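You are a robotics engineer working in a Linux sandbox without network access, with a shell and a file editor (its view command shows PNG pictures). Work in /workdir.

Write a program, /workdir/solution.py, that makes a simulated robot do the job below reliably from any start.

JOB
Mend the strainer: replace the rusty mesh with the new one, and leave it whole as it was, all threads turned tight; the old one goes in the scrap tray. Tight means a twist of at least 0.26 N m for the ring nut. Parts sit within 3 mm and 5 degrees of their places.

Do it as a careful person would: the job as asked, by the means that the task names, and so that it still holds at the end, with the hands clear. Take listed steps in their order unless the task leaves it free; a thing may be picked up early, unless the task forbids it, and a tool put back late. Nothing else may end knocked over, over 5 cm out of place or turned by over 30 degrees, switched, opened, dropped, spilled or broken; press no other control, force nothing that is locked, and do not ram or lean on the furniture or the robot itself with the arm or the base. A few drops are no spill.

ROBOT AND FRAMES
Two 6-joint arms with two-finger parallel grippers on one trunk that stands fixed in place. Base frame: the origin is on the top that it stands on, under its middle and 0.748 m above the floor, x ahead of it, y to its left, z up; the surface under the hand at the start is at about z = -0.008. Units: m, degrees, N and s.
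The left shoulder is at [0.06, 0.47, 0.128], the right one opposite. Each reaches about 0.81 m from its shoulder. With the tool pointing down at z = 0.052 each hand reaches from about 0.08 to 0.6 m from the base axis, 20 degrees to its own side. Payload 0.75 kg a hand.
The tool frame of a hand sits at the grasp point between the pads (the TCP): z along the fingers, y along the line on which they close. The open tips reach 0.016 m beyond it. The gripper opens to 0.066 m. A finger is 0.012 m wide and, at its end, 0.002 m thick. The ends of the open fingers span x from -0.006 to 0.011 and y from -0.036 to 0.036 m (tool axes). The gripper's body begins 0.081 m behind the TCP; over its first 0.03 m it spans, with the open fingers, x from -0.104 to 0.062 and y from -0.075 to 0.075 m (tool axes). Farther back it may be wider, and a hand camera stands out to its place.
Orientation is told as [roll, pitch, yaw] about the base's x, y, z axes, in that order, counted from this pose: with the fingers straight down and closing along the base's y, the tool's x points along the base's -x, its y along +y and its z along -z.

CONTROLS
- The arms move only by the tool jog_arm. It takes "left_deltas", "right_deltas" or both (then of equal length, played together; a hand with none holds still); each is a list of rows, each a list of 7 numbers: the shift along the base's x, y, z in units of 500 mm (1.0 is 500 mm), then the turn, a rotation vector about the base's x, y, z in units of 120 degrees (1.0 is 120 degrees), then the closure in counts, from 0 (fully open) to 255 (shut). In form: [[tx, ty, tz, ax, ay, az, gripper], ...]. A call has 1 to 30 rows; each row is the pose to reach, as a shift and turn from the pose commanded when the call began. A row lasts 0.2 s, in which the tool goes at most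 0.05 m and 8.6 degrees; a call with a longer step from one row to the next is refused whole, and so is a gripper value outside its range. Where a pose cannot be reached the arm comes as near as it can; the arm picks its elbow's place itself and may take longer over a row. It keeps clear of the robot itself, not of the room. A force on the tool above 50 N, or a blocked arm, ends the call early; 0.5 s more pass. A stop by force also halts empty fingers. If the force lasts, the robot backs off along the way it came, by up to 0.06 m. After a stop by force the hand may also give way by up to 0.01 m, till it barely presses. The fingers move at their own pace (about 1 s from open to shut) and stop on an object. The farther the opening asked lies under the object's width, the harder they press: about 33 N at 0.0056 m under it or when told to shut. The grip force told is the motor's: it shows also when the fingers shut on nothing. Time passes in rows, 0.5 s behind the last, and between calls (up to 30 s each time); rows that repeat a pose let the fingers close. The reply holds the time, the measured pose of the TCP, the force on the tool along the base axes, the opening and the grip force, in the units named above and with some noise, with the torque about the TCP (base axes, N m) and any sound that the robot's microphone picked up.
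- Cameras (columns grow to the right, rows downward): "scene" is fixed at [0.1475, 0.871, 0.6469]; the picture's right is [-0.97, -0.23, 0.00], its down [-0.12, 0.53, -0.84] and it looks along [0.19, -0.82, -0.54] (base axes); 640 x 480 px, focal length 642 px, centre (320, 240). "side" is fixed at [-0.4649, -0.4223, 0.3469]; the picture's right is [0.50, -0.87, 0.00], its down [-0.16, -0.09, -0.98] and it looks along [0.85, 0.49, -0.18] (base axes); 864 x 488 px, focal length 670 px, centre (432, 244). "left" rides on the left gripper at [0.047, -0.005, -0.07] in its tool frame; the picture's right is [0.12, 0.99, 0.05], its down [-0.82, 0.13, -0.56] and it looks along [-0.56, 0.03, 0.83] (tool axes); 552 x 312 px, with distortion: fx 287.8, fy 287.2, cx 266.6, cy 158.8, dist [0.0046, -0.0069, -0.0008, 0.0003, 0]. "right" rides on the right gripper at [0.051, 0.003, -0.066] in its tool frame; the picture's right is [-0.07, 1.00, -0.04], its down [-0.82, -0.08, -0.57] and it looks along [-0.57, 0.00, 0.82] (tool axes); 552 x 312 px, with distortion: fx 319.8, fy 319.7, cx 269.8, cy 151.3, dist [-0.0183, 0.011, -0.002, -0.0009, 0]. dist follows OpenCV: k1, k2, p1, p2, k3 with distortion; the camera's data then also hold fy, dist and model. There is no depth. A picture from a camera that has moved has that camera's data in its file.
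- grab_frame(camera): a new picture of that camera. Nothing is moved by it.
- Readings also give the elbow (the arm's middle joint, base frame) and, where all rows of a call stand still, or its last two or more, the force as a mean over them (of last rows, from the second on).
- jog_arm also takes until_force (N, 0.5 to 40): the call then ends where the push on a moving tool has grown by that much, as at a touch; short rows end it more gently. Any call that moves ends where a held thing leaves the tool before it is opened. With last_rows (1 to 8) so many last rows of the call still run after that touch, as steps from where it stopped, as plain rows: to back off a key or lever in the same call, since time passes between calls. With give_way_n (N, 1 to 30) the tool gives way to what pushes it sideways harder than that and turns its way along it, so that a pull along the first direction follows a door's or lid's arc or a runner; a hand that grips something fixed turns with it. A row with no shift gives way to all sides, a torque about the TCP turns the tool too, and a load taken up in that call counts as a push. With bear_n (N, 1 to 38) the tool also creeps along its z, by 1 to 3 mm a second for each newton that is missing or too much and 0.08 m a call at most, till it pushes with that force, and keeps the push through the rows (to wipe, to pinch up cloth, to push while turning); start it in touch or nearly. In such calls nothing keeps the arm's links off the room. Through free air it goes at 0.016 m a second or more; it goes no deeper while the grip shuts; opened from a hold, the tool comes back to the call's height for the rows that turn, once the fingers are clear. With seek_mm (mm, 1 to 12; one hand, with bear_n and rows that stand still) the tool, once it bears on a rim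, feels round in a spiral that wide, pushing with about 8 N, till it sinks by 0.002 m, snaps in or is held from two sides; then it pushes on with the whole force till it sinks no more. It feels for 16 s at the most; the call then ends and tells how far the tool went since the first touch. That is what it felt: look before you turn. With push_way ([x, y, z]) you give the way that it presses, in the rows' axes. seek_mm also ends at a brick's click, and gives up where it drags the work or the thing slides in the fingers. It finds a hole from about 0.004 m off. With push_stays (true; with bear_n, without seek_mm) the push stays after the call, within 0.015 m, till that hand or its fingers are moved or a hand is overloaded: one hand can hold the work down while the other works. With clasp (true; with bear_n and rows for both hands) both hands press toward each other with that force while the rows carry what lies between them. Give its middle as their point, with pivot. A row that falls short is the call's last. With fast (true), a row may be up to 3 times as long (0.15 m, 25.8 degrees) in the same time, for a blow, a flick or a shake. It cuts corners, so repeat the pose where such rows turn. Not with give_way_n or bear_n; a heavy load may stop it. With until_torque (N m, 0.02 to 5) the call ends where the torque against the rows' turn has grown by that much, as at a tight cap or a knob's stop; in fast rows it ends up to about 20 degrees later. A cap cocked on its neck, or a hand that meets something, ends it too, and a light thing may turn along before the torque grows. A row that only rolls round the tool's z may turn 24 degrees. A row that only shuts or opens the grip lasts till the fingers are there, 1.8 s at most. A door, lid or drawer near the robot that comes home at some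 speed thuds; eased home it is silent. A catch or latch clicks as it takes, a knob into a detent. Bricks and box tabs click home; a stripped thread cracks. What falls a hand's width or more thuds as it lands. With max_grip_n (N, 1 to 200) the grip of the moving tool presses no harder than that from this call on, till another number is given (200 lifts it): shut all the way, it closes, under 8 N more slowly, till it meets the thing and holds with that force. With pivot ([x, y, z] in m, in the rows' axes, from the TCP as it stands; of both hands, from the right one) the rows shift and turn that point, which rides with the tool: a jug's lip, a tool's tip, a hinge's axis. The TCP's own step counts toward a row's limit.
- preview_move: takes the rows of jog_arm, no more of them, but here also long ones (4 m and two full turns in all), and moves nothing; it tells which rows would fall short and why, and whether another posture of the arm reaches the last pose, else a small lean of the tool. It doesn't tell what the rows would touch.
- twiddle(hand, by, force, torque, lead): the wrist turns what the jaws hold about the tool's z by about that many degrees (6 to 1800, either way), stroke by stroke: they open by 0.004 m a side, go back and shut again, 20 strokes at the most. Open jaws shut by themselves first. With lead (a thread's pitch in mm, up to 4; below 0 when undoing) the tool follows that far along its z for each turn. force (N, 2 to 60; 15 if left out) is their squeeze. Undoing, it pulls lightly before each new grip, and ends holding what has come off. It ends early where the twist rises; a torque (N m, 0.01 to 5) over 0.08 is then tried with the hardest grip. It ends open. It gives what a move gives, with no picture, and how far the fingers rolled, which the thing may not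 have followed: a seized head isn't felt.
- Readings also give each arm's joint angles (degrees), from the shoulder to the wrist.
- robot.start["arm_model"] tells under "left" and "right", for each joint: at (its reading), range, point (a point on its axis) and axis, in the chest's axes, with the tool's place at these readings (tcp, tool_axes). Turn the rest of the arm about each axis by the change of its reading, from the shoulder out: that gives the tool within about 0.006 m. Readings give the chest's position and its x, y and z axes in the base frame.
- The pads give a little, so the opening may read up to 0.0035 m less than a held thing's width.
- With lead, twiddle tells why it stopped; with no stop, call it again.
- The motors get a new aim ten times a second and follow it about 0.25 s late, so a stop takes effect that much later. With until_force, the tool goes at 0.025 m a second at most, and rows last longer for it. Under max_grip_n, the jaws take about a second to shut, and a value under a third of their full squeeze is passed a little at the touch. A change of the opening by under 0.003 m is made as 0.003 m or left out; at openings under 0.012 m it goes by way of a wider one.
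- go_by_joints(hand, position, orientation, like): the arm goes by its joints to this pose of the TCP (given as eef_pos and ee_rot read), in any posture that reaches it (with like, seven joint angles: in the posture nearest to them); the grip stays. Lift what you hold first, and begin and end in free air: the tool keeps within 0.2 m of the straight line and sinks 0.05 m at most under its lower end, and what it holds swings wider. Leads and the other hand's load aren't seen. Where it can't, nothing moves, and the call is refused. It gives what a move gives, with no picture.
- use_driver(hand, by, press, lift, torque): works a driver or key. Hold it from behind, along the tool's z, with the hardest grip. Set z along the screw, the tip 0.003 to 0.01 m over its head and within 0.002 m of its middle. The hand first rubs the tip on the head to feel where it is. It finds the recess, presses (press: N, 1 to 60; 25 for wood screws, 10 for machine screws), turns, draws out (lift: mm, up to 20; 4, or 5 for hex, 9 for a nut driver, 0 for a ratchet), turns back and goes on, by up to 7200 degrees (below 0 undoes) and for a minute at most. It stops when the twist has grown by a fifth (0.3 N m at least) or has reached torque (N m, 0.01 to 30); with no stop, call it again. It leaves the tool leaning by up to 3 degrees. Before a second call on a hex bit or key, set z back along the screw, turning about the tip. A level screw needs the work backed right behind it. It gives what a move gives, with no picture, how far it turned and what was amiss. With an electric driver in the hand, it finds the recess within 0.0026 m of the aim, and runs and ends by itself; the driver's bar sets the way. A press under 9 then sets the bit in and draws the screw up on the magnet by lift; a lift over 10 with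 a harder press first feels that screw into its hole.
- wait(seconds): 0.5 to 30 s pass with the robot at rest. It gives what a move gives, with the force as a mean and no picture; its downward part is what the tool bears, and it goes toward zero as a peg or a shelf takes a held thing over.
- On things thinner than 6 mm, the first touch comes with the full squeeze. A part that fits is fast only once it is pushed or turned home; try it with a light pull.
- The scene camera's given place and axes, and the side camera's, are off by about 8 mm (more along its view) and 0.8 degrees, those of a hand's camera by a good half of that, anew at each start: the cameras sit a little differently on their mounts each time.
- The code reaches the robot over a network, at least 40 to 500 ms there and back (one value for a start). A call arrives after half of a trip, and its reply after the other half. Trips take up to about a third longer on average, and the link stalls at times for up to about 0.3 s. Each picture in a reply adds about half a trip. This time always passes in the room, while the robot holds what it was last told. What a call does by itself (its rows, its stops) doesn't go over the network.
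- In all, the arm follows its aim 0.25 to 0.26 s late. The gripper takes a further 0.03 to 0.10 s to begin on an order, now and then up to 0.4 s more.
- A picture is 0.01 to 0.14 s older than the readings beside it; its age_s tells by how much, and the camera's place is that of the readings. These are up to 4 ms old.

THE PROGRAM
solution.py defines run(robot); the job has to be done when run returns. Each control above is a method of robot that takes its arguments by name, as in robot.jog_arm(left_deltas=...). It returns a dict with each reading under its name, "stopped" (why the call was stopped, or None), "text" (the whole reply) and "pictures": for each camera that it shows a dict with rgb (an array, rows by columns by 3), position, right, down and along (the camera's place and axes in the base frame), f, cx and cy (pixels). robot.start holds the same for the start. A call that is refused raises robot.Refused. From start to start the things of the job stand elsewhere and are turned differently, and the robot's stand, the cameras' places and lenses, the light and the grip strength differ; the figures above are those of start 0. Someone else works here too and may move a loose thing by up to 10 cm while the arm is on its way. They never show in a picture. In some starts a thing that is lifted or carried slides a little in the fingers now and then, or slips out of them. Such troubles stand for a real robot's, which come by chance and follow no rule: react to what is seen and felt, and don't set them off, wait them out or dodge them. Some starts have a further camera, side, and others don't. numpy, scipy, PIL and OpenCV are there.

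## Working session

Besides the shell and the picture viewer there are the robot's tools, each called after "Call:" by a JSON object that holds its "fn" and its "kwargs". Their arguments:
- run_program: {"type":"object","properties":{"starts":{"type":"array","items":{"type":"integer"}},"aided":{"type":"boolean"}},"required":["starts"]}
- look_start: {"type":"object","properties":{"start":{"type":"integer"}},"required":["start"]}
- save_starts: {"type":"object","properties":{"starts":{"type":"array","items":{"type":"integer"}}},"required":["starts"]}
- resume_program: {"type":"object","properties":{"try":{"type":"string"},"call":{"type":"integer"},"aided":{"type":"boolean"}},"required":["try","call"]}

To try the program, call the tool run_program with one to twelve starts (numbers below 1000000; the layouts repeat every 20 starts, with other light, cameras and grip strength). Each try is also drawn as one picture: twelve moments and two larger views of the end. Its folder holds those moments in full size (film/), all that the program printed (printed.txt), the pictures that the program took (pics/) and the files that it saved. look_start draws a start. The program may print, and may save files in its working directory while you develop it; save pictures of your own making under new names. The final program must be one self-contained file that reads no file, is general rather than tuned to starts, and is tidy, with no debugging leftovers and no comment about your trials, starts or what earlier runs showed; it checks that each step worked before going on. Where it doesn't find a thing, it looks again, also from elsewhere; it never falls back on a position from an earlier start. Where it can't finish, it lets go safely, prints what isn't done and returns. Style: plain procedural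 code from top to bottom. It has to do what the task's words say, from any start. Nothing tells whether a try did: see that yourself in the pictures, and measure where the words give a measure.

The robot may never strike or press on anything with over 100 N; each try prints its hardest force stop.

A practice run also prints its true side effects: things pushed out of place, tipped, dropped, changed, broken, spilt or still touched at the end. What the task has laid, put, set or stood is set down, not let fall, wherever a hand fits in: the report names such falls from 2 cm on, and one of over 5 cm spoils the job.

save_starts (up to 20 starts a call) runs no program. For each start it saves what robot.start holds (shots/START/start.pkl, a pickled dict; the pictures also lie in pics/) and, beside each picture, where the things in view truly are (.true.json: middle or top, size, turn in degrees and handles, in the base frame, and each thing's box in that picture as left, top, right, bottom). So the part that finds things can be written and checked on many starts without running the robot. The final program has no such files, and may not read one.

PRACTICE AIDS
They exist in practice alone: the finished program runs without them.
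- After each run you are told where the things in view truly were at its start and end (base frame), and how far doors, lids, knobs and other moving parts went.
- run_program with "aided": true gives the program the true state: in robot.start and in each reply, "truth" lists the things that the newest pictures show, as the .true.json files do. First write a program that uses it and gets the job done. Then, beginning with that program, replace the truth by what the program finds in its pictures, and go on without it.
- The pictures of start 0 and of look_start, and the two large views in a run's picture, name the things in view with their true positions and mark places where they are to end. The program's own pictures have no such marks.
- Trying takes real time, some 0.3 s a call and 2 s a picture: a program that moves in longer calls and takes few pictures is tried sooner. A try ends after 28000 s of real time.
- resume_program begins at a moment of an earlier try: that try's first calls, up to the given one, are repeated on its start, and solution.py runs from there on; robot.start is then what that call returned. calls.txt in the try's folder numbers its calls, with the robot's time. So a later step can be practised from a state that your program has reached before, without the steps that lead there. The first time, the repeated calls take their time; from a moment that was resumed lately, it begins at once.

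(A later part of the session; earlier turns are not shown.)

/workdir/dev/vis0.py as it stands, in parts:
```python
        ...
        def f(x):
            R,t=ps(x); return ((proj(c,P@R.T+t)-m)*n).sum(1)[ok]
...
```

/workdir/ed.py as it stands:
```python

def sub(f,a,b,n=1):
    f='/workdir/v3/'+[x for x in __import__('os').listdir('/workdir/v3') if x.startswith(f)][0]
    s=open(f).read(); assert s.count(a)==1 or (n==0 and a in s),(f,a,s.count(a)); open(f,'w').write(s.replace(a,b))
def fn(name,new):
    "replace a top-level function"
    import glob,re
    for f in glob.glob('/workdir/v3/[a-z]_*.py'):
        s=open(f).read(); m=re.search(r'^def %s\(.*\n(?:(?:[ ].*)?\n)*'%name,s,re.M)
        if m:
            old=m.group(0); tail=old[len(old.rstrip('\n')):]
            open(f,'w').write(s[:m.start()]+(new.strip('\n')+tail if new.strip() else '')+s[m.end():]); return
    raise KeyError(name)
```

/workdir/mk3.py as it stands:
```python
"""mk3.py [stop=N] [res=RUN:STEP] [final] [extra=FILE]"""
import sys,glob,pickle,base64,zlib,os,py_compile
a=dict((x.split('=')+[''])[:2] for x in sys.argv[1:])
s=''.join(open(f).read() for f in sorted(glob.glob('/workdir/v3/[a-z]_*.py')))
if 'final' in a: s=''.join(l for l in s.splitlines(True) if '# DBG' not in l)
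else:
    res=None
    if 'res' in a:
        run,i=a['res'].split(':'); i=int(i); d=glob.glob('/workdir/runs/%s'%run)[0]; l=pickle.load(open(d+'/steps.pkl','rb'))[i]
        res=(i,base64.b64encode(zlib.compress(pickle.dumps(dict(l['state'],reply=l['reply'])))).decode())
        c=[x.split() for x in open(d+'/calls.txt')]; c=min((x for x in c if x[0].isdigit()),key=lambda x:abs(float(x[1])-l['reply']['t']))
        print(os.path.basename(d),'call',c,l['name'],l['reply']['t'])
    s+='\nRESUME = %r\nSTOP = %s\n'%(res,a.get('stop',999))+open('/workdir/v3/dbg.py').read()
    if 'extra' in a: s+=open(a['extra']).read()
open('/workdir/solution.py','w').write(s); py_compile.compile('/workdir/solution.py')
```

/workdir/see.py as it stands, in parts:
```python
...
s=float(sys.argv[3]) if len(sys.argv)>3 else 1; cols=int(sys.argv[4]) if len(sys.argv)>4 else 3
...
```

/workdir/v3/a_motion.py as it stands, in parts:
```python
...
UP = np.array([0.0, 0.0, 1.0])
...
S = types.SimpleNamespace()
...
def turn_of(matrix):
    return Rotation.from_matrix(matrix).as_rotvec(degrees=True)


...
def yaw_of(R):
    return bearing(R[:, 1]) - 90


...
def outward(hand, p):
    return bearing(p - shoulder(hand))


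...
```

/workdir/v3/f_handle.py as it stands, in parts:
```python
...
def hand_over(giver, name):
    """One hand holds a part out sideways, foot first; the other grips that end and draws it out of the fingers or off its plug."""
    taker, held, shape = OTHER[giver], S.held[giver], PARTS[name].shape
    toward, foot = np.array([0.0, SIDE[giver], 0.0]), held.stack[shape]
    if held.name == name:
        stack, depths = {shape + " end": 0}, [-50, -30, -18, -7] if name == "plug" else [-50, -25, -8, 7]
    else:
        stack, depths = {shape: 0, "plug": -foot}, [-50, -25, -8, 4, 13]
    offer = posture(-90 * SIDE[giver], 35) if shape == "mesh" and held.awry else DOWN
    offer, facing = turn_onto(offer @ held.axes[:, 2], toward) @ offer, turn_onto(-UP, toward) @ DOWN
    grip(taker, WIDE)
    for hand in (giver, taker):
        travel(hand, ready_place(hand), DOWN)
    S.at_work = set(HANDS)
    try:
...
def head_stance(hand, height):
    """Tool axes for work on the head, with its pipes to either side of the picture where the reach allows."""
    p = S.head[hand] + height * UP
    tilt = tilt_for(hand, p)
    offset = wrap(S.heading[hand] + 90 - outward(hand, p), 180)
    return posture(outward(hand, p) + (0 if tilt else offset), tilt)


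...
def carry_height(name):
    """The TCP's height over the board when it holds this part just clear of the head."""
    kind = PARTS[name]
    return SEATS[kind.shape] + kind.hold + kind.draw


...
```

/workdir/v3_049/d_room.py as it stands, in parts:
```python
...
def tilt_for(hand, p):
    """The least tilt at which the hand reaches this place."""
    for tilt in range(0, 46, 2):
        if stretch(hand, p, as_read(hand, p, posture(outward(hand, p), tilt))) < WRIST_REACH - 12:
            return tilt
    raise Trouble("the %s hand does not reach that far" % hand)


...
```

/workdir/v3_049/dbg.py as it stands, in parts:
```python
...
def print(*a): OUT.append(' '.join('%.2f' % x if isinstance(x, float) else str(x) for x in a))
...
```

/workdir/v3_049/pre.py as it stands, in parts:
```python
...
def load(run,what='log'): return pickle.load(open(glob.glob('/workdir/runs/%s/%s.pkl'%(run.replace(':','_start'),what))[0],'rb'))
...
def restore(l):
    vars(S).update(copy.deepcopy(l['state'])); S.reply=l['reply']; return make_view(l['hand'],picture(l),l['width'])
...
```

```bash
cd /workdir; cp -r v3 v3_052b; python3 - <<'E'
from ed import *
sub('f_','''        stack, depths = {shape + " end": 0}, [-50, -30, -18, -7] if name == "plug" else [-50, -25, -8, 7]
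    else:''','''        stack, depths = ({"bare plug": 0}, [-50, -30, -18, -7]) if name == "plug" else ({"mesh end": 0}, [-50, -25, -8, 7])
    else:''')
E
cat lp.py; cat xp/drops.py; cat see.py; ls runs | tail -14
```

```text
exec(open('/workdir/v3/pre.py').read())
import time
ims=[]
for r in sys.argv[1:]:
    L=load(r); n=0
    for j,l in enumerate(L):
        t=[t for t in l['truth'] or [] if 'plug' in t['name']]
        if l['hand']!='left' or not l['tag'].startswith('fetch') or not t or l['state']['held']['left'] or not 10<t[0]['tilt']<170: continue
        n+=1
        if n>7: break
        v=restore(l); c=np.array(t[0]['centre'])*1000; S.mirages=[]; t0=time.time()
        f=detect_part(v,'plug',c,45,FAINT)
        print(r,j,l['tag'][-22:],t[0]['tilt'],f and ((middle_of('plug',f)-c).round(),round(np.degrees(np.arccos(f.axes[2,2]))),round(bearing(f.axes[:,2])),'%.2f %.2f'%(f.score,f.weakest)))
        im=big(v.picture['rgb'],1.5); u=pixels_of(v,middle_of('plug',f) if f else c)*1.5
        if f: draw(im,outline(v,PARTS['plug'].stack if stands(f) else LYING['plug'].stack,f.origin,f.axes)[1],(0,255,0),1.5,.7)
        ims.append(label(cv2.getRectSubPix(im,(170,170),tuple(np.clip(u,85,[740,380]).tolist())),j))
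mont(ims,7)

def _T(name):
    t = TRUTH.get({'plug': 'swirl plug', 'bowl': 'strainer bowl', 'old mesh': 'rusty mesh'}.get(name, name))
    return t and (np.array(t['centre']) * 1000, t['tilt'], t['t'])
def drop(name, height):
    hand = fitter(name)
    take_turn(hand)
    for _ in range(300):
        p = S.head[hand] + [RNG.uniform(-90, 60), SIDE[hand] * RNG.uniform(-20, 220), 0]
        if p[0] > 130 and all(norm((p - q)[:2]) > r + 60 for q, r, _ in obstacles(hand)): break
    p[2] = max(p[2] + height, safe_height(hand, p, p) - 10)
    travel(hand, p, posture(outward(hand, p) + RNG.uniform(-90, 90), RNG.uniform(0, 30)))
    print('DROP', name, place(hand)); grip(hand, 60); grip(hand, 0); S.troubled = True
def fetch(name):
    hand = fitter(name); take_turn(hand)
    if not can_seat(hand, name):
        set_aside(hand); take(hand, name)
    print('GOT', name, _T(name), opening(hand), S.reply['t'])
def cycles(name, n):
    for i in range(n):
        drop(name, RNG.uniform(60, 120))
        if not attempt(fetch, name): print('Not done', name, _T(name)); return False
    return True
def _run(robot):
    global RNG
    begin(robot)
    RNG = np.random.default_rng(int(abs(np.array(robot.start['left_joint angles'] + robot.start['right_joint angles']) @ np.arange(14) * 100)) % 100003)
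    for s in (survey, open_up, draw_plug, free_old_mesh, scrap):
        if not attempt(s): return
    cycles('plug', 5)
    if attempt(fetch, 'new mesh'): cycles('new mesh', 3)
"""see.py RUN:START i,j,a-b [scale] [cols] [raw]"""
exec(open('/workdir/v3/pre.py').read())
L=load(sys.argv[1]); idx=[]
for x in sys.argv[2].split(','):
    if '-' in x[1:]: a,b=x.split('-'); idx+=range(int(a),min(int(b)+1,len(L)))
    else: idx.append(int(x)%len(L))
s=float(sys.argv[3]) if len(sys.argv)>3 else 1; cols=int(sys.argv[4]) if len(sys.argv)>4 else 3
if os.path.exists('/tmp/m.png'): os.remove('/tmp/m.png')
mont([label(shown(L[i],s,len(sys.argv)<6),'%d %s %s'%(i,L[i]['hand'][0],L[i]['tag'][-50:])) for i in idx],min(cols,len(idx)))
050_start324
050_start326
050_start328
050_start329
050_start330
050_start332
050_start349
050_start352
052_start321
052_start324
052_start325
052_start327
052_start331
052_start349
```

```bash
cd /workdir; python3 mk3.py; wc -l solution.py
```

```text
1952 solution.py
```

Call:
{"fn": "run_program", "kwargs": {"starts": [321,324,325,349,333,334,335,336,338,339], "aided": true}}

```text
start 321: the program ran to its end; ended at 775 s after 551 calls; force stops 0; side effects: none; picture: runs/053_start321/film.png
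truly, at the start (base frame, m): new mesh middle [0.253, -0.095, 0.035], turned 156.0 degrees; swirl plug middle [0.211, 0.106, 0.112], turned -94.0 degrees; strainer bowl middle [0.211, 0.106, 0.105], turned -94.0 degrees; ring nut middle [0.211, 0.106, 0.064], turned -94.0 degrees; drain knob middle [0.211, 0.106, 0.149], turned -94.0 degrees; rusty mesh middle [0.211, 0.106, 0.081], turned -94.0 degrees; scrap top [0.361, -0.063, 0.012], turned 101.0 degrees; strainer head middle [0.211, 0.106, 0.038], turned -94.0 degrees; strainer board middle [0.282, 0.099, 0.004], turned -79.0 degrees; strainer leaflet middle [0.529, 0.331, 0.132], turned -85.0 degrees; scrap tray middle [0.361, -0.063, 0.019], turned 101.0 degrees
truly, at the end (base frame, m): new mesh middle [0.241, -0.026, 0.035], turned 130.0 degrees; swirl plug middle [0.319, 0.196, 0.019], turned -139.0 degrees; strainer bowl middle [0.225, 0.269, 0.055], turned -142.0 degrees; ring nut middle [0.225, 0.269, 0.017], turned -89.0 degrees; drain knob middle [0.225, 0.269, 0.099], turned -142.0 degrees; rusty mesh middle [0.368, -0.066, 0.039], turned 145.0 degrees; scrap top [0.36, -0.063, 0.012], turned 101.0 degrees; strainer head middle [0.211, 0.109, 0.038], turned -93.0 degrees; strainer board middle [0.282, 0.1, 0.004], turned -79.0 degrees; strainer leaflet middle [0.529, 0.331, 0.132], turned -85.0 degrees; scrap tray middle [0.36, -0.063, 0.019], turned 101.0 degrees
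Trouble: the strainer cannot be made out.
Trouble: the strainer cannot be made out.
Trouble: the right hand does not reach that far.
Trouble: the right hand does not reach that far.
Trouble: the right hand does not reach that far.
Trouble: the right hand does not reach that far.
Not done: fit the new mesh.
Not done: fit the plug.
Not done: press the plug home.
Not done: fit the bowl.
Not done: tighten the ring nut. steps 7 t 774.9 L 197 M 348

start 324: the program ran to its end; ended at 967 s after 723 calls; force stops 0; side effects: none; picture: runs/053_start324/film.png
truly, at the start (base frame, m): new mesh middle [0.171, -0.18, 0.028], turned -144.0 degrees; swirl plug middle [0.239, 0.008, 0.104], turned -105.0 degrees; strainer bowl middle [0.239, 0.008, 0.098], turned -105.0 degrees; ring nut middle [0.239, 0.008, 0.057], turned -105.0 degrees; drain knob middle [0.239, 0.008, 0.141], turned -105.0 degrees; rusty mesh middle [0.239, 0.008, 0.074], turned -105.0 degrees; scrap top [0.287, -0.153, 0.004], turned 2.0 degrees; strainer head middle [0.239, 0.008, 0.03], turned -105.0 degrees; scrap tray middle [0.287, -0.153, 0.011], turned 2.0 degrees; strainer board middle [0.302, 0.014, -0.004], turned -96.0 degrees; teal t-shirt middle [0.568, -0.19, 0.024], its own corners (two of the hem, then the upper outer ends) [[0.647, -0.194, -0.006], [0.575, -0.194, -0.007], [0.53, -0.087, -0.007], [0.614, -0.272, -0.007]], the middle of its top edge [0.487, -0.158, -0.003], 20% lying open; strainer leaflet middle [0.616, 0.18, 0.125], turned -93.0 degrees; folded teal t-shirt middle [0.501, -0.468, 0.027], turned 85.0 degrees; folded teal t-shirt middle [0.5, -0.462, 0.006], turned 83.0 degrees; linen tray middle [0.501, -0.465, -0.002], turned 84.0 degrees
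truly, at the end (base frame, m): new mesh middle [0.246, 0.022, 0.074], turned 170.0 degrees; swirl plug middle [0.246, 0.021, 0.104], turned -96.0 degrees; strainer bowl middle [0.246, 0.022, 0.098], turned -95.0 degrees; ring nut middle [0.246, 0.022, 0.057], turned -43.0 degrees; drain knob middle [0.246, 0.022, 0.141], turned -95.0 degrees; rusty mesh middle [0.28, -0.144, 0.032], turned 141.0 degrees; scrap top [0.287, -0.152, 0.004], turned 2.0 degrees; scrap tray middle [0.287, -0.152, 0.011], turned 2.0 degrees; strainer head middle [0.246, 0.022, 0.03], turned -98.0 degrees; folded teal t-shirt middle [0.501, -0.468, 0.027], turned 85.0 degrees; folded teal t-shirt middle [0.5, -0.462, 0.006], turned 83.0 degrees; linen tray middle [0.501, -0.465, -0.002], turned 84.0 degrees; strainer board middle [0.302, 0.015, -0.004], turned -96.0 degrees; teal t-shirt middle [0.568, -0.19, 0.024], its own corners (two of the hem, then the upper outer ends) [[0.647, -0.194, -0.006], [0.575, -0.194, -0.007], [0.53, -0.087, -0.007], [0.614, -0.272, -0.007]], the middle of its top edge [0.487, -0.158, -0.003], 20% lying open
 steps 11 t 967.1 L 139 M 584

start 325: the program ran to its end; ended at 885 s after 739 calls; force stops 0; side effects: none; picture: runs/053_start325/film.png
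truly, at the start (base frame, m): new mesh middle [0.122, -0.185, 0.028], turned 155.0 degrees; swirl plug middle [0.2, 0.042, 0.105], turned -102.0 degrees; strainer bowl middle [0.2, 0.042, 0.098], turned -102.0 degrees; ring nut middle [0.2, 0.042, 0.057], turned -102.0 degrees; drain knob middle [0.2, 0.042, 0.142], turned -102.0 degrees; rusty mesh middle [0.2, 0.042, 0.074], turned -102.0 degrees; scrap top [0.28, -0.145, 0.005], turned 17.0 degrees; strainer head middle [0.2, 0.042, 0.031], turned -102.0 degrees; scrap tray middle [0.28, -0.145, 0.012], turned 17.0 degrees; strainer board middle [0.263, 0.028, -0.003], turned -102.0 degrees; strainer leaflet middle [0.584, 0.165, 0.125], turned -106.0 degrees; teal t-shirt middle [0.506, -0.204, 0.025], its own corners (two of the hem, then the upper outer ends) [[0.585, -0.216, -0.006], [0.512, -0.209, -0.006], [0.479, -0.097, -0.006], [0.543, -0.291, -0.006]], the middle of its top edge [0.429, -0.163, -0.002], 20% lying open
truly, at the end (base frame, m): new mesh middle [0.194, 0.053, 0.074], turned 59.0 degrees; swirl plug middle [0.193, 0.053, 0.105], turned -117.0 degrees; strainer bowl middle [0.193, 0.053, 0.098], turned -91.0 degrees; ring nut middle [0.193, 0.053, 0.057], turned -53.0 degrees; drain knob middle [0.193, 0.053, 0.142], turned -91.0 degrees; rusty mesh middle [0.278, -0.136, 0.032], turned 160.0 degrees; scrap top [0.279, -0.143, 0.005], turned 17.0 degrees; scrap tray middle [0.279, -0.143, 0.012], turned 17.0 degrees; folded teal t-shirt middle [0.41, -0.473, 0.028], turned 78.0 degrees; folded teal t-shirt middle [0.409, -0.468, 0.007], turned 77.0 degrees; linen tray middle [0.41, -0.47, -0.001], turned 78.0 degrees; strainer head middle [0.193, 0.053, 0.031], turned -106.0 degrees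; teal t-shirt middle [0.506, -0.204, 0.025], its own corners (two of the hem, then the upper outer ends) [[0.585, -0.216, -0.006], [0.512, -0.209, -0.006], [0.479, -0.097, -0.006], [0.543, -0.291, -0.006]], the middle of its top edge [0.429, -0.163, -0.002], 20% lying open; strainer board middle [0.263, 0.029, -0.003], turned -102.0 degrees; strainer leaflet middle [0.584, 0.165, 0.125], turned -106.0 degrees
 steps 11 t 884.8 L 133 M 606

start 349: the program ran to its end; ended at 1396 s after 1162 calls; force stops 0; side effects: none; picture: runs/053_start349/film.png
truly, at the start (base frame, m): new mesh middle [0.043, -0.105, 0.01], turned 80.0 degrees; swirl plug middle [0.21, 0.035, 0.11], turned -97.0 degrees; strainer bowl middle [0.21, 0.035, 0.103], turned -97.0 degrees; ring nut middle [0.21, 0.035, 0.062], turned -97.0 degrees; drain knob middle [0.21, 0.035, 0.147], turned -97.0 degrees; rusty mesh middle [0.21, 0.035, 0.079], turned -97.0 degrees; scrap top [0.235, -0.152, 0.01], turned 161.0 degrees; scrap tray middle [0.235, -0.152, 0.017], turned 161.0 degrees; strainer head middle [0.21, 0.035, 0.036], turned -97.0 degrees; strainer board middle [0.265, 0.021, 0.002], turned -103.0 degrees; strainer leaflet middle [0.582, 0.117, 0.13], turned -99.0 degrees; teal t-shirt middle [0.505, -0.213, 0.03], its own corners (two of the hem, then the upper outer ends) [[0.583, -0.227, -0.001], [0.511, -0.218, -0.001], [0.479, -0.106, -0.001], [0.541, -0.301, -0.001]], the middle of its top edge [0.428, -0.172, 0.003], 20% lying open
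truly, at the end (base frame, m): new mesh middle [0.207, 0.046, 0.079], turned -78.0 degrees; swirl plug middle [0.207, 0.046, 0.11], turned -108.0 degrees; strainer bowl middle [0.207, 0.046, 0.103], turned -77.0 degrees; ring nut middle [0.207, 0.046, 0.062], turned -48.0 degrees; drain knob middle [0.207, 0.046, 0.147], turned -66.0 degrees; rusty mesh middle [0.234, -0.14, 0.037], turned 149.0 degrees; scrap top [0.235, -0.149, 0.01], turned 161.0 degrees; scrap tray middle [0.235, -0.149, 0.017], turned 161.0 degrees; folded teal t-shirt middle [0.405, -0.482, 0.033], turned 78.0 degrees; folded teal t-shirt middle [0.405, -0.476, 0.012], turned 76.0 degrees; linen tray middle [0.406, -0.479, 0.004], turned 77.0 degrees; strainer head middle [0.207, 0.046, 0.036], turned -99.0 degrees; teal t-shirt middle [0.505, -0.213, 0.03], its own corners (two of the hem, then the upper outer ends) [[0.583, -0.227, -0.001], [0.511, -0.218, -0.001], [0.479, -0.106, -0.001], [0.541, -0.301, -0.001]], the middle of its top edge [0.428, -0.172, 0.003], 20% lying open; strainer board middle [0.264, 0.024, 0.002], turned -103.0 degrees
 steps 11 t 1395.8 L 186 M 976

start 333: the program ran to its end; ended at 971 s after 690 calls; force stops 0; side effects: none; picture: runs/053_start333/film.png
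truly, at the start (base frame, m): new mesh middle [0.098, 0.081, 0.031], turned 114.0 degrees; swirl plug middle [0.163, 0.027, 0.107], turned -101.0 degrees; strainer bowl middle [0.163, 0.027, 0.101], turned -101.0 degrees; ring nut middle [0.163, 0.027, 0.06], turned -101.0 degrees; drain knob middle [0.163, 0.027, 0.144], turned -101.0 degrees; rusty mesh middle [0.163, 0.027, 0.077], turned -101.0 degrees; scrap top [0.198, -0.122, 0.007], turned -160.0 degrees; teal t-shirt middle [0.478, -0.202, 0.027], its own corners (two of the hem, then the upper outer ends) [[0.556, -0.213, -0.003], [0.484, -0.207, -0.004], [0.449, -0.095, -0.004], [0.516, -0.288, -0.004]], the middle of its top edge [0.4, -0.162, 0.0], 20% lying open; scrap tray middle [0.198, -0.122, 0.014], turned -160.0 degrees; strainer leaflet middle [0.55, 0.176, 0.128], turned -102.0 degrees; strainer board middle [0.232, 0.026, -0.001], turned -101.0 degrees; strainer head middle [0.163, 0.027, 0.033], turned -101.0 degrees; folded teal t-shirt middle [0.385, -0.472, 0.03], turned 79.0 degrees; folded teal t-shirt middle [0.385, -0.467, 0.009], turned 78.0 degrees; linen tray middle [0.386, -0.469, 0.001], turned 79.0 degrees
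truly, at the end (base frame, m): new mesh middle [0.157, 0.045, 0.077], turned -83.0 degrees; swirl plug middle [0.157, 0.044, 0.108], turned -106.0 degrees; strainer bowl middle [0.157, 0.045, 0.101], turned -108.0 degrees; ring nut middle [0.157, 0.045, 0.06], turned -51.0 degrees; drain knob middle [0.157, 0.045, 0.144], turned -108.0 degrees; rusty mesh middle [0.194, -0.113, 0.035], turned 163.0 degrees; scrap top [0.197, -0.121, 0.007], turned -160.0 degrees; folded teal t-shirt middle [0.385, -0.472, 0.03], turned 79.0 degrees; folded teal t-shirt middle [0.385, -0.467, 0.009], turned 78.0 degrees; scrap tray middle [0.197, -0.121, 0.014], turned -160.0 degrees; linen tray middle [0.386, -0.469, 0.001], turned 79.0 degrees; teal t-shirt middle [0.478, -0.202, 0.027], its own corners (two of the hem, then the upper outer ends) [[0.556, -0.213, -0.003], [0.484, -0.207, -0.004], [0.449, -0.095, -0.004], [0.516, -0.288, -0.004]], the middle of its top edge [0.4, -0.162, 0.0], 20% lying open; strainer head middle [0.157, 0.045, 0.033], turned -107.0 degrees; strainer board middle [0.231, 0.028, -0.001], turned -102.0 degrees; strainer leaflet middle [0.55, 0.176, 0.128], turned -102.0 degrees
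 steps 11 t 970.8 L 129 M 561

start 334: the program ran to its end; ended at 838 s after 668 calls; force stops 0; side effects: none; picture: runs/053_start334/film.png
truly, at the start (base frame, m): new mesh middle [0.189, -0.121, 0.029], turned -48.0 degrees; swirl plug middle [0.288, -0.043, 0.105], turned -100.0 degrees; strainer bowl middle [0.288, -0.043, 0.099], turned -100.0 degrees; ring nut middle [0.288, -0.043, 0.058], turned -100.0 degrees; drain knob middle [0.288, -0.043, 0.143], turned -100.0 degrees; rusty mesh middle [0.288, -0.043, 0.075], turned -100.0 degrees; scrap top [0.384, -0.211, 0.005], turned 159.0 degrees; strainer head middle [0.288, -0.043, 0.031], turned -100.0 degrees; scrap tray middle [0.384, -0.211, 0.012], turned 159.0 degrees; strainer board middle [0.343, -0.019, -0.003], turned -93.0 degrees; teal t-shirt middle [0.619, -0.209, 0.025], its own corners (two of the hem, then the upper outer ends) [[0.698, -0.209, -0.005], [0.626, -0.213, -0.005], [0.576, -0.108, -0.006], [0.669, -0.289, -0.006]], the middle of its top edge [0.537, -0.182, -0.002], 20% lying open; folded teal t-shirt middle [0.566, -0.491, 0.028], turned 87.0 degrees; folded teal t-shirt middle [0.565, -0.485, 0.007], turned 86.0 degrees; linen tray middle [0.566, -0.488, -0.001], turned 87.0 degrees; strainer leaflet middle [0.657, 0.209, 0.126], turned -94.0 degrees
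truly, at the end (base frame, m): new mesh middle [0.281, -0.054, 0.075], turned -37.0 degrees; swirl plug middle [0.28, -0.054, 0.105], turned -102.0 degrees; strainer bowl middle [0.28, -0.054, 0.099], turned -21.0 degrees; ring nut middle [0.28, -0.054, 0.058], turned 30.0 degrees; drain knob middle [0.28, -0.054, 0.143], turned -21.0 degrees; rusty mesh middle [0.382, -0.207, 0.033], turned 55.0 degrees; scrap top [0.383, -0.212, 0.005], turned 159.0 degrees; scrap tray middle [0.383, -0.212, 0.012], turned 159.0 degrees; strainer head middle [0.28, -0.054, 0.031], turned -98.0 degrees; strainer board middle [0.342, -0.02, -0.003], turned -93.0 degrees; folded teal t-shirt middle [0.566, -0.491, 0.028], turned 87.0 degrees
 steps 11 t 838.2 L 121 M 547

start 335: the program ran to its end; ended at 969 s after 695 calls; force stops 0; side effects: none; picture: runs/053_start335/film.png
truly, at the start (base frame, m): new mesh middle [0.097, -0.242, 0.033], turned -20.0 degrees; swirl plug middle [0.169, -0.026, 0.11], turned -98.0 degrees; strainer bowl middle [0.169, -0.026, 0.103], turned -98.0 degrees; ring nut middle [0.169, -0.026, 0.062], turned -98.0 degrees; drain knob middle [0.169, -0.026, 0.147], turned -98.0 degrees; rusty mesh middle [0.169, -0.026, 0.079], turned -98.0 degrees; scrap top [0.278, -0.201, 0.01], turned 101.0 degrees; teal t-shirt middle [0.492, -0.249, 0.03], its own corners (two of the hem, then the upper outer ends) [[0.571, -0.256, -0.001], [0.498, -0.254, -0.001], [0.457, -0.145, -0.001], [0.535, -0.333, -0.001]], the middle of its top edge [0.412, -0.214, 0.003], 20% lying open; folded teal t-shirt middle [0.414, -0.525, 0.033], turned 82.0 degrees; scrap tray middle [0.278, -0.201, 0.017], turned 101.0 degrees; folded teal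 t-shirt middle [0.413, -0.519, 0.012], turned 81.0 degrees; linen tray middle [0.414, -0.522, 0.004], turned 82.0 degrees; strainer leaflet middle [0.554, 0.178, 0.13], turned -100.0 degrees; strainer board middle [0.233, -0.035, 0.002], turned -98.0 degrees
truly, at the end (base frame, m): new mesh middle [0.17, -0.038, 0.079], turned -114.0 degrees; swirl plug middle [0.17, -0.039, 0.11], turned -100.0 degrees; strainer bowl middle [0.169, -0.038, 0.103], turned -116.0 degrees; ring nut middle [0.17, -0.038, 0.062], turned -1.0 degrees; drain knob middle [0.169, -0.038, 0.147], turned -116.0 degrees; rusty mesh middle [0.275, -0.201, 0.037], turned 141.0 degrees; scrap top [0.278, -0.202, 0.01], turned 101.0 degrees; scrap tray middle [0.278, -0.202, 0.017], turned 101.0 degrees; folded teal t-shirt middle [0.414, -0.525, 0.033], turned 82.0 degrees; strainer head middle [0.17, -0.038, 0.036], turned -101.0 degrees; teal t-shirt middle [0.492, -0.249, 0.03], its own corners (two of the hem, then the upper outer ends) [[0.571, -0.256, -0.001], [0.498, -0.254, -0.001], [0.457, -0.145, -0.001], [0.535, -0.333, -0.001]], the middle of its top edge [0.412, -0.214, 0.003], 20% lying open; folded teal t-shirt middle [0.413, -0.519, 0.012], turned 81.0 degrees; linen tray middle [0.414, -0.522, 0.004], turned 82.0 degrees; strainer board middle [0.233, -0.036, 0.002], turned -98.0 degrees; strainer leaflet middle [0.554, 0.178, 0.13], turned -100.0 degrees
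 steps 11 t 969.0 L 127 M 568

start 336: the program ran to its end; ended at 785 s after 682 calls; force stops 0; side effects: none; picture: runs/053_start336/film.png
truly, at the start (base frame, m): new mesh middle [0.137, 0.047, 0.028], turned 162.0 degrees; swirl plug middle [0.204, 0.078, 0.105], turned -79.0 degrees; strainer bowl middle [0.204, 0.078, 0.098], turned -79.0 degrees; ring nut middle [0.204, 0.078, 0.057], turned -79.0 degrees; drain knob middle [0.204, 0.078, 0.142], turned -79.0 degrees; rusty mesh middle [0.204, 0.078, 0.074], turned -79.0 degrees; scrap top [0.274, -0.08, 0.005], turned -174.0 degrees; strainer head middle [0.204, 0.078, 0.031], turned -79.0 degrees; strainer board middle [0.267, 0.091, -0.003], turned -79.0 degrees; strainer leaflet middle [0.499, 0.396, 0.125], turned -73.0 degrees; scrap tray middle [0.274, -0.08, 0.012], turned -174.0 degrees
truly, at the end (base frame, m): new mesh middle [0.205, 0.087, 0.074], turned -146.0 degrees; swirl plug middle [0.205, 0.086, 0.105], turned -77.0 degrees; strainer bowl middle [0.205, 0.087, 0.098], turned -78.0 degrees; ring nut middle [0.205, 0.087, 0.057], turned -41.0 degrees; drain knob middle [0.205, 0.087, 0.142], turned -78.0 degrees; rusty mesh middle [0.276, -0.075, 0.032], turned 151.0 degrees; scrap top [0.274, -0.079, 0.005], turned -174.0 degrees; strainer head middle [0.205, 0.087, 0.031], turned -77.0 degrees; strainer leaflet middle [0.499, 0.396, 0.125], turned -73.0 degrees; strainer board middle [0.267, 0.092, -0.003], turned -79.0 degrees; scrap tray middle [0.274, -0.079, 0.012], turned -174.0 degrees; folded teal t-shirt middle [0.598, -0.313, 0.028], turned 101.0 degrees
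 steps 11 t 784.8 L 125 M 557

start 338: the program ran to its end; ended at 1056 s after 686 calls; force stops 0; side effects: none; picture: runs/053_start338/film.png
truly, at the start (base frame, m): new mesh middle [0.184, -0.182, 0.028], turned -75.0 degrees; swirl plug middle [0.217, 0.047, 0.104], turned -85.0 degrees; strainer bowl middle [0.217, 0.047, 0.098], turned -85.0 degrees; ring nut middle [0.217, 0.047, 0.057], turned -85.0 degrees; drain knob middle [0.217, 0.047, 0.141], turned -85.0 degrees; rusty mesh middle [0.217, 0.047, 0.074], turned -85.0 degrees; scrap top [0.336, -0.107, 0.004], turned -130.0 degrees; scrap tray middle [0.336, -0.107, 0.011], turned -130.0 degrees; strainer head middle [0.217, 0.047, 0.03], turned -85.0 degrees; strainer board middle [0.273, 0.041, -0.004], turned -87.0 degrees; teal t-shirt middle [0.568, -0.12, 0.024], its own corners (two of the hem, then the upper outer ends) [[0.646, -0.112, -0.006], [0.575, -0.123, -0.007], [0.514, -0.024, -0.007], [0.626, -0.194, -0.007]], the middle of its top edge [0.483, -0.101, -0.003], 20% lying open; strainer leaflet middle [0.544, 0.291, 0.125], turned -86.0 degrees; folded teal t-shirt middle [0.544, -0.405, 0.027], turned 93.0 degrees; folded teal t-shirt middle [0.542, -0.4, 0.006], turned 92.0 degrees; linen tray middle [0.543, -0.402, -0.002], turned 93.0 degrees
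truly, at the end (base frame, m): new mesh middle [0.22, 0.064, 0.074], turned -134.0 degrees; swirl plug middle [0.22, 0.063, 0.104], turned -82.0 degrees; strainer bowl middle [0.22, 0.064, 0.098], turned -68.0 degrees; ring nut middle [0.22, 0.064, 0.057], turned -1.0 degrees; drain knob middle [0.22, 0.064, 0.141], turned -62.0 degrees; rusty mesh middle [0.34, -0.105, 0.032], turned 139.0 degrees; scrap top [0.337, -0.106, 0.004], turned -130.0 degrees; strainer head middle [0.22, 0.064, 0.03], turned -80.0 degrees; scrap tray middle [0.337, -0.106, 0.011], turned -130.0 degrees; strainer leaflet middle [0.544, 0.291, 0.125], turned -86.0 degrees; strainer board middle [0.273, 0.042, -0.004], turned -87.0 degrees; folded teal t-shirt middle [0.544, -0.405, 0.027], turned 93.0 degrees; folded teal t-shirt middle [0.542, -0.4, 0.006], turned 92.0 degrees; linen tray middle [0.543, -0.402, -0.002], turned 93.0 degrees
 steps 11 t 1055.4 L 129 M 557

start 339: the program ran to its end; ended at 1160 s after 765 calls; force stops 0; side effects: none; picture: runs/053_start339/film.png
truly, at the start (base frame, m): new mesh middle [0.203, -0.164, 0.027], turned -163.0 degrees; swirl plug middle [0.264, -0.016, 0.103], turned -88.0 degrees; strainer bowl middle [0.264, -0.016, 0.097], turned -88.0 degrees; ring nut middle [0.264, -0.016, 0.056], turned -88.0 degrees; drain knob middle [0.264, -0.016, 0.141], turned -88.0 degrees; rusty mesh middle [0.264, -0.016, 0.073], turned -88.0 degrees; scrap top [0.35, -0.191, 0.003], turned -114.0 degrees; scrap tray middle [0.35, -0.191, 0.01], turned -114.0 degrees; strainer head middle [0.264, -0.016, 0.029], turned -88.0 degrees; strainer board middle [0.313, -0.029, -0.005], turned -96.0 degrees; teal t-shirt middle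 [0.581, -0.232, 0.023], its own corners (two of the hem, then the upper outer ends) [[0.66, -0.236, -0.007], [0.587, -0.237, -0.007], [0.542, -0.129, -0.008], [0.627, -0.315, -0.008]], the middle of its top edge [0.499, -0.201, -0.004], 20% lying open
truly, at the end (base frame, m): new mesh middle [0.265, -0.027, 0.073], turned 135.0 degrees; swirl plug middle [0.265, -0.028, 0.103], turned -88.0 degrees; strainer bowl middle [0.265, -0.027, 0.097], turned -45.0 degrees; ring nut middle [0.265, -0.027, 0.056], turned -9.0 degrees; drain knob middle [0.265, -0.027, 0.141], turned -45.0 degrees; rusty mesh middle [0.348, -0.178, 0.031], turned 146.0 degrees; scrap top [0.35, -0.193, 0.003], turned -114.0 degrees; scrap tray middle [0.35, -0.193, 0.01], turned -114.0 degrees; strainer head middle [0.265, -0.027, 0.029], turned -91.0 degrees; strainer board middle [0.313, -0.03, -0.005], turned -96.0 degrees; folded teal t-shirt middle [0.514, -0.511, 0.027], turned 85.0 degrees; folded teal t-shirt middle [0.513, -0.505, 0.005], turned 83.0 degrees; linen tray middle [0.515, -0.508, -0.003], turned 84.0 degrees; teal t-shirt middle [0.581, -0.232, 0.023], its own corners (two of the hem, then the upper outer ends) [[0.66, -0.236, -0.007], [0.587, -0.237, -0.007], [0.542, -0.129, -0.008], [0.627, -0.315, -0.008]], the middle of its top edge [0.499, -0.201, -0.004], 20% lying open
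 steps 11 t 1159.7 L 137 M 628
```

```bash
cd /workdir; cat runs/053_start321/out.txt | cut -c1-200; python3 - <<'E'
exec(open('/workdir/v3/pre.py').read())
L=load('053:321')
st=load('053:321','steps')
i0=st[5]['look']
for i,l in enumerate(L[i0-12:i0+40],i0-12):
    b=max([f for f in l['fits'] if 'head' in f['stack']],key=lambda f:f['score'],default=None)
    print(i,l['hand'][0],l['tag'][-50:],np.round(np.array(l['reply'][l['hand']+'_eef_pos'])*1000), b and ('%.2f seen %.2f'%(b['score'],b['seen']),b['origin']))
E
```

```text
#0 survey t 0.00 L 0 M 0
skew left -0.48 [69.3 26.9 -1.2] [ 0.5 -0.5  0.9]
skew right -1.54 [ 71.5 -23.6  -5.6] [-1.8 -1.6  0.7]
confirm [ 243.3 -101.2   39.1] 0.38 0.17 True (array([248.9, -97. ,  38.6]), np.float64(0.4253964646954403), np.float64(0.32176401514721953), np.True_)
#1 open_up t 87.00 L 17 M 20
palm [ 0.8 -0.7 76.6]
grip [-0.4 -1.1 -0.1] 0.13
grip [-0.3 -0.1 -0.2] 0.43
grip [ 0.9 -0.5 -0.2] 0.87
grip [ 1.2  0.1 -0.2] 0.87
grip [-0.9 -0.7  0.3] 0.85
lift bowl 11.60 -2.60 0.30 [ 0.6  0.3 -0.4] 0.13 [-2.6  4.5 11. ]
#2 draw_plug t 315.70 L 43 M 166
lift plug 11.10 -2.70 0.32 [ 0.4  0.2 -0.5] 0.16 [-2.6 -3.4  6.8]
#3 free_old_mesh t 339.70 L 49 M 181
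gauge old mesh 0.01 True 4.33 0.92
apart -50 0.33 [-10.8  -1.2  46.2]
apart -25 0.33 [ 1.3 -0.9 25.8]
apart -8 0.33 [-1.  -0.5  7.1]
apart 4 0.33 [ 0.1  0.2 -3.9]
apart 13 0.35 [  1.8  -0.1 -12.2]
#4 scrap t 394.30 L 59 M 201
#5 fit_part new mesh t 424.30 L 64 M 218
Trouble: the strainer cannot be made out.
Trouble: the strainer cannot be made out.
Trouble: the right hand does not reach that far.
Trouble: the right hand does not reach that far.
Trouble: the right hand does not reach that far.
Trouble: the right hand does not reach that far.
Not done: fit the new mesh.
Not done: fit the plug.
Not done: press the plug home.
Not done: fit the bowl.
Not done: tighten the ring nut.
#6 clear_hands t 688.10 L 187 M 293
52 r free_old_mesh/hand_over/reach_for_offer/watch [217. -55. 274.] None
53 r free_old_mesh/hand_over/reach_for_offer/watch [227. -33. 273.] None
54 r free_old_mesh/hand_over/reach_for_offer/watch [225. -15. 272.] None
55 r free_old_mesh/hand_over/reach_for_offer/watch [226.  -5. 272.] None
56 r free_old_mesh/hand_over/reach_for_offer/watch [227.   4. 272.] None
57 l free_old_mesh/hand_over/watch [235. 173. 264.] None
58 r free_old_mesh/hand_over/watch [ 235. -175.  265.] None
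59 r scrap/find_tray/search/gaze/windows/watch [ 235. -175.  265.] None
60 r scrap/find_tray/search/gaze/watch [157.  29. 230.] None
61 r scrap/put_down/watch [371. -62.  87.] None
62 r scrap/find_tray/search/gaze/watch [ 320. -121.  233.] None
63 r scrap/find_part/search/gaze/watch [344. -93. 143.] None
64 r art/take/find_standing/find_part/search/gaze/watch [ 231. -127.  136.] None
65 r fit_part/take/watch [249. -96. 102.] None
66 r fit_part/take/watch [ 251. -100.   90.] None
67 r fit_part/take/watch [ 250. -101.   77.] None
68 r fit_part/take/watch [ 251. -101.   50.] None
69 r fit_part/take/watch [ 252. -102.   48.] None
70 r fit_part/take/watch [ 253. -102.   78.] None
71 r fit_part/seat/find_head/gaze/windows/watch [ 253. -102.   78.] None
72 r fit_part/seat/find_head/gaze/watch [262.  25. 180.] ('0.23 seen 0.22', array([209.3, 105. ,   6. ]))
73 r fit_part/seat/find_head/search/gaze/windows/watch [262.  25. 180.] None
74 r fit_part/seat/find_head/search/gaze/watch [274. -19. 243.] ('0.09 seen 0.30', array([221.5,  41.7,  13.6]))
75 r fit_part/seat/find_head/search/gaze/windows/watch [274. -19. 243.] None
76 r fit_part/seat/find_head/search/gaze/watch [271. -13. 232.] ('0.11 seen 0.35', array([206.3,  47.1,   9.1]))
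77 r fit_part/seat/find_head/search/gaze/windows/watch [271. -13. 232.] None
78 r fit_part/seat/find_head/search/gaze/watch [271. -61. 233.] ('0.12 seen 0.50', array([316.9, -59.3,   8.8]))
79 r fit_part/seat/find_head/search/gaze/windows/watch [271. -61. 233.] None
80 r fit_part/seat/find_head/search/gaze/watch [348. -55. 233.] ('0.08 seen 0.36', array([232.3,  75.5,  10.1]))
81 r fit_part/seat/find_head/search/gaze/windows/watch [348. -55. 233.] None
82 r fit_part/seat/find_head/search/gaze/watch [303. -27. 232.] ('0.28 seen 0.38', array([208.9, 104.1,   9.1]))
83 r fit_part/seat/find_head/gaze/windows/watch [303. -27. 232.] None
84 r fit_part/seat/find_head/gaze/watch [258.  19. 186.] ('0.22 seen 0.24', array([209.2, 107.2,   9.5]))
85 r fit_part/seat/find_head/search/gaze/windows/watch [258.  19. 186.] None
86 r fit_part/seat/find_head/search/gaze/watch [270. -24. 250.] ('0.10 seen 0.36', array([205.2,  47.4,  11.1]))
87 r fit_part/seat/find_head/search/gaze/windows/watch [270. -24. 250.] None
88 r fit_part/seat/find_head/search/gaze/watch [266. -12. 235.] ('0.10 seen 0.35', array([206.4,  49.2,  12.2]))
89 r fit_part/seat/find_head/search/gaze/windows/watch [266. -12. 235.] None
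90 r fit_part/seat/find_head/search/gaze/watch [267. -54. 234.] ('0.11 seen 0.56', array([314.9, -49.3,  12.6]))
91 r fit_part/seat/find_head/search/gaze/windows/watch [267. -54. 234.] None
92 r fit_part/seat/find_head/search/gaze/watch [345. -54. 235.] ('0.21 seen 0.20', array([209.4, 106.3,  12.8]))
93 r fit_part/seat/find_head/search/gaze/windows/watch [345. -54. 235.] None
94 r fit_part/seat/find_head/search/gaze/watch [299. -24. 235.] ('0.27 seen 0.37', array([209.2, 106.4,  10.5]))
95 r fit_part/seat/find_head/gaze/windows/watch [299. -24. 235.] None
96 r fit_part/seat/find_head/gaze/watch [256.  20. 186.] ('0.23 seen 0.24', array([208.4, 107.8,  10. ]))
97 r fit_part/seat/find_head/search/gaze/windows/watch [256.  20. 186.] None
98 r fit_part/seat/find_head/search/gaze/watch [269. -25. 248.] ('0.08 seen 0.36', array([204.3,  47.7,   9.2]))
99 r fit_part/seat/find_head/search/gaze/windows/watch [269. -25. 248.] None
100 r fit_part/seat/find_head/search/gaze/watch [267. -13. 234.] ('0.10 seen 0.42', array([261.2, 243.5,   9.9]))
101 r fit_part/seat/find_head/search/gaze/windows/watch [267. -13. 234.] None
102 r fit_part/seat/find_head/search/gaze/watch [268. -54. 235.] ('0.13 seen 0.53', array([313.7, -50.2,  12.2]))
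103 r fit_part/seat/find_head/search/gaze/windows/watch [268. -54. 235.] None
```

```bash
cd /workdir; python3 see.py 053:321 71,72,74,82,84,92 0.8 3; python3 - <<'E'
exec(open('/workdir/v3/pre.py').read())
L=load('053:321')
for i in (71,72,83,110,130,150,170,180,186):
    l=L[i]; s=l['state']; h=s['held']['right']
    print(i,l['tag'][-40:],s['head']['right'],s['heading']['right'],turn_of(s['lean']['right']),h and (h.origin,turn_of(h.axes)))
v=restore(L[72]); print(S.mount, yaw_of(head_stance('right',carry_height('new mesh'))), outward('right',S.head['right']), tilt_for('right',S.head['right']+carry_height('new mesh')*UP))
E
```

```text
71 t_part/seat/find_head/gaze/windows/watch [210.3 104.5   7.6] -93.54103242012975 [-5.2  0.1  0. ] (array([ 7.2, -0.2, 38.3]), array([  -0. , -168.6,   -0.3]))
72 fit_part/seat/find_head/gaze/watch [210.3 104.5   7.6] -93.54103242012975 [-5.2  0.1  0. ] (array([ 7.2, -0.2, 38.3]), array([  -0. , -168.6,   -0.3]))
83 t_part/seat/find_head/gaze/windows/watch [208.7 107.5  11.4] -93.39497399931 [-4.7 -0.6  0. ] (array([ 7.3, -0.2, 38.5]), array([  -0. , -168.3,   -0.1]))
110 it_part/seat/find_head/search/gaze/watch [208.3 107.6  11.7] -93.18801998881379 [-4.3 -0.8 -0. ] (array([ 7.3, -0.1, 38.2]), array([  -0. , -168.6,   -0.2]))
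130 it_part/seat/find_head/search/gaze/watch [208.5 101.9   8.1] -92.57083261444025 [-5.1 -0.   0. ] (array([ 7.3, -0.2, 38.3]), array([  -0. , -168.5,   -0.3]))
150 it_part/seat/find_head/search/gaze/watch [208.4 108.1  11.6] -93.37696825506168 [-4.5 -0.8 -0. ] (array([ 7.3, -0.2, 38.4]), array([  -0. , -168.3,   -0.2]))
170 it_part/seat/find_head/search/gaze/watch [209.  103.2   9.1] -92.72032968754972 [-5.2 -0.3  0. ] (array([ 7.3, -0.2, 38.3]), array([  -0. , -168.5,   -0.3]))
180 it_part/seat/find_head/search/gaze/watch [209.  103.2   9.1] -92.72032968754972 [-5.2 -0.3  0. ] (array([ 7.3, -0.2, 38.4]), array([  -0. , -168.3,   -0.1]))
186 it_part/seat/find_head/search/gaze/watch [209.  103.2   9.1] -92.72032968754972 [-5.2 -0.3  0. ] (array([ 7.3, -0.2, 38.3]), array([  -0. , -168.5,   -0.3]))
{'left': (array([ 43.9, -14.4, -65.7]), array([[ 0.1, -0.8, -0.6],
       [ 1. ,  0. ,  0. ],
       [-0. , -0.6,  0.8]])), 'right': (array([ 42.4,  -2.8, -69.7]), array([[-0.2, -0.8, -0.6],
       [ 1. , -0.1, -0.1],
       [-0. , -0.6,  0.8]]))} 75.34687154526259 75.34687154526256 12
```

View /tmp/m.png

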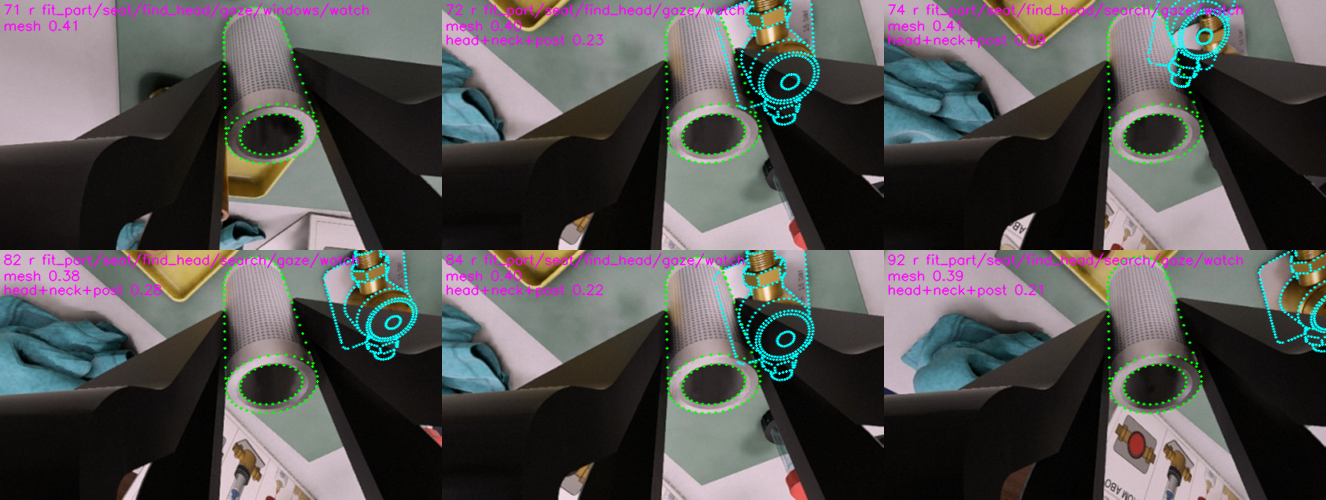

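```bash
cd /workdir; python3 - <<'E'
exec(open('/workdir/v3/pre.py').read())
L=load('053:321'); st=load('053:321','steps')
s=st[6]['state']; print(s['head'],s['heading'],turn_of(s['lean']['right']))
for i in range(172,188):
    l=L[i]; b=max([f for f in l['fits'] if 'head' in f['stack']],key=lambda f:f['score'],default=None)
    if b: print(i,l['tag'][-30:],np.round(np.array(l['reply'][l['hand']+'_eef_pos'])*1000), '%.2f seen %.2f'%(b['score'],b['seen']),b['origin'],turn_of(b['axes']))
E
python3 see.py 053:321 184,186 1.2 2
```

```text
{'left': array([215.7, 227.5,   8.2]), 'right': array([215.7, 227.5,  15.4])} {'left': -87.43355180618501, 'right': -87.43355180618501} [-6.  -1.3 -0. ]
172 at/find_head/search/gaze/watch [269. -15. 245.] 0.12 seen 0.30 [267.6 244.3   5.1] [  0.1   0.1 -30. ]
174 at/find_head/search/gaze/watch [264. -63. 240.] 0.13 seen 0.57 [316.5 -55.5   9.1] [  0.8  -0.9 174.2]
176 at/find_head/search/gaze/watch [347. -60. 240.] 0.13 seen 0.25 [206.9  96.4   6.4] [ -2.5   5.3 -92.6]
178 at/find_head/search/gaze/watch [298. -30. 239.] 0.09 seen 0.38 [234.5  42.3   3.7] [   1.    -1.1 -161.1]
180 at/find_head/search/gaze/watch [218.   6. 238.] 0.14 seen 0.44 [222.1 245.3  -1.6] [  -0.4    1.5 -137.6]
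182 at/find_head/search/gaze/watch [194.  16. 238.] 0.11 seen 0.57 [221.1 253.4   9.6] [  -1.3    0.3 -147.8]
184 at/find_head/search/gaze/watch [ 243. -149.  243.] 0.14 seen 0.63 [228.7 217.6  10.3] [ -1.8   2.7 -99.2]
186 at/find_head/search/gaze/watch [154.   1. 236.] 0.22 seen 0.31 [212.4 225.5  10.5] [ -1.1   0.3 -87.3]
```

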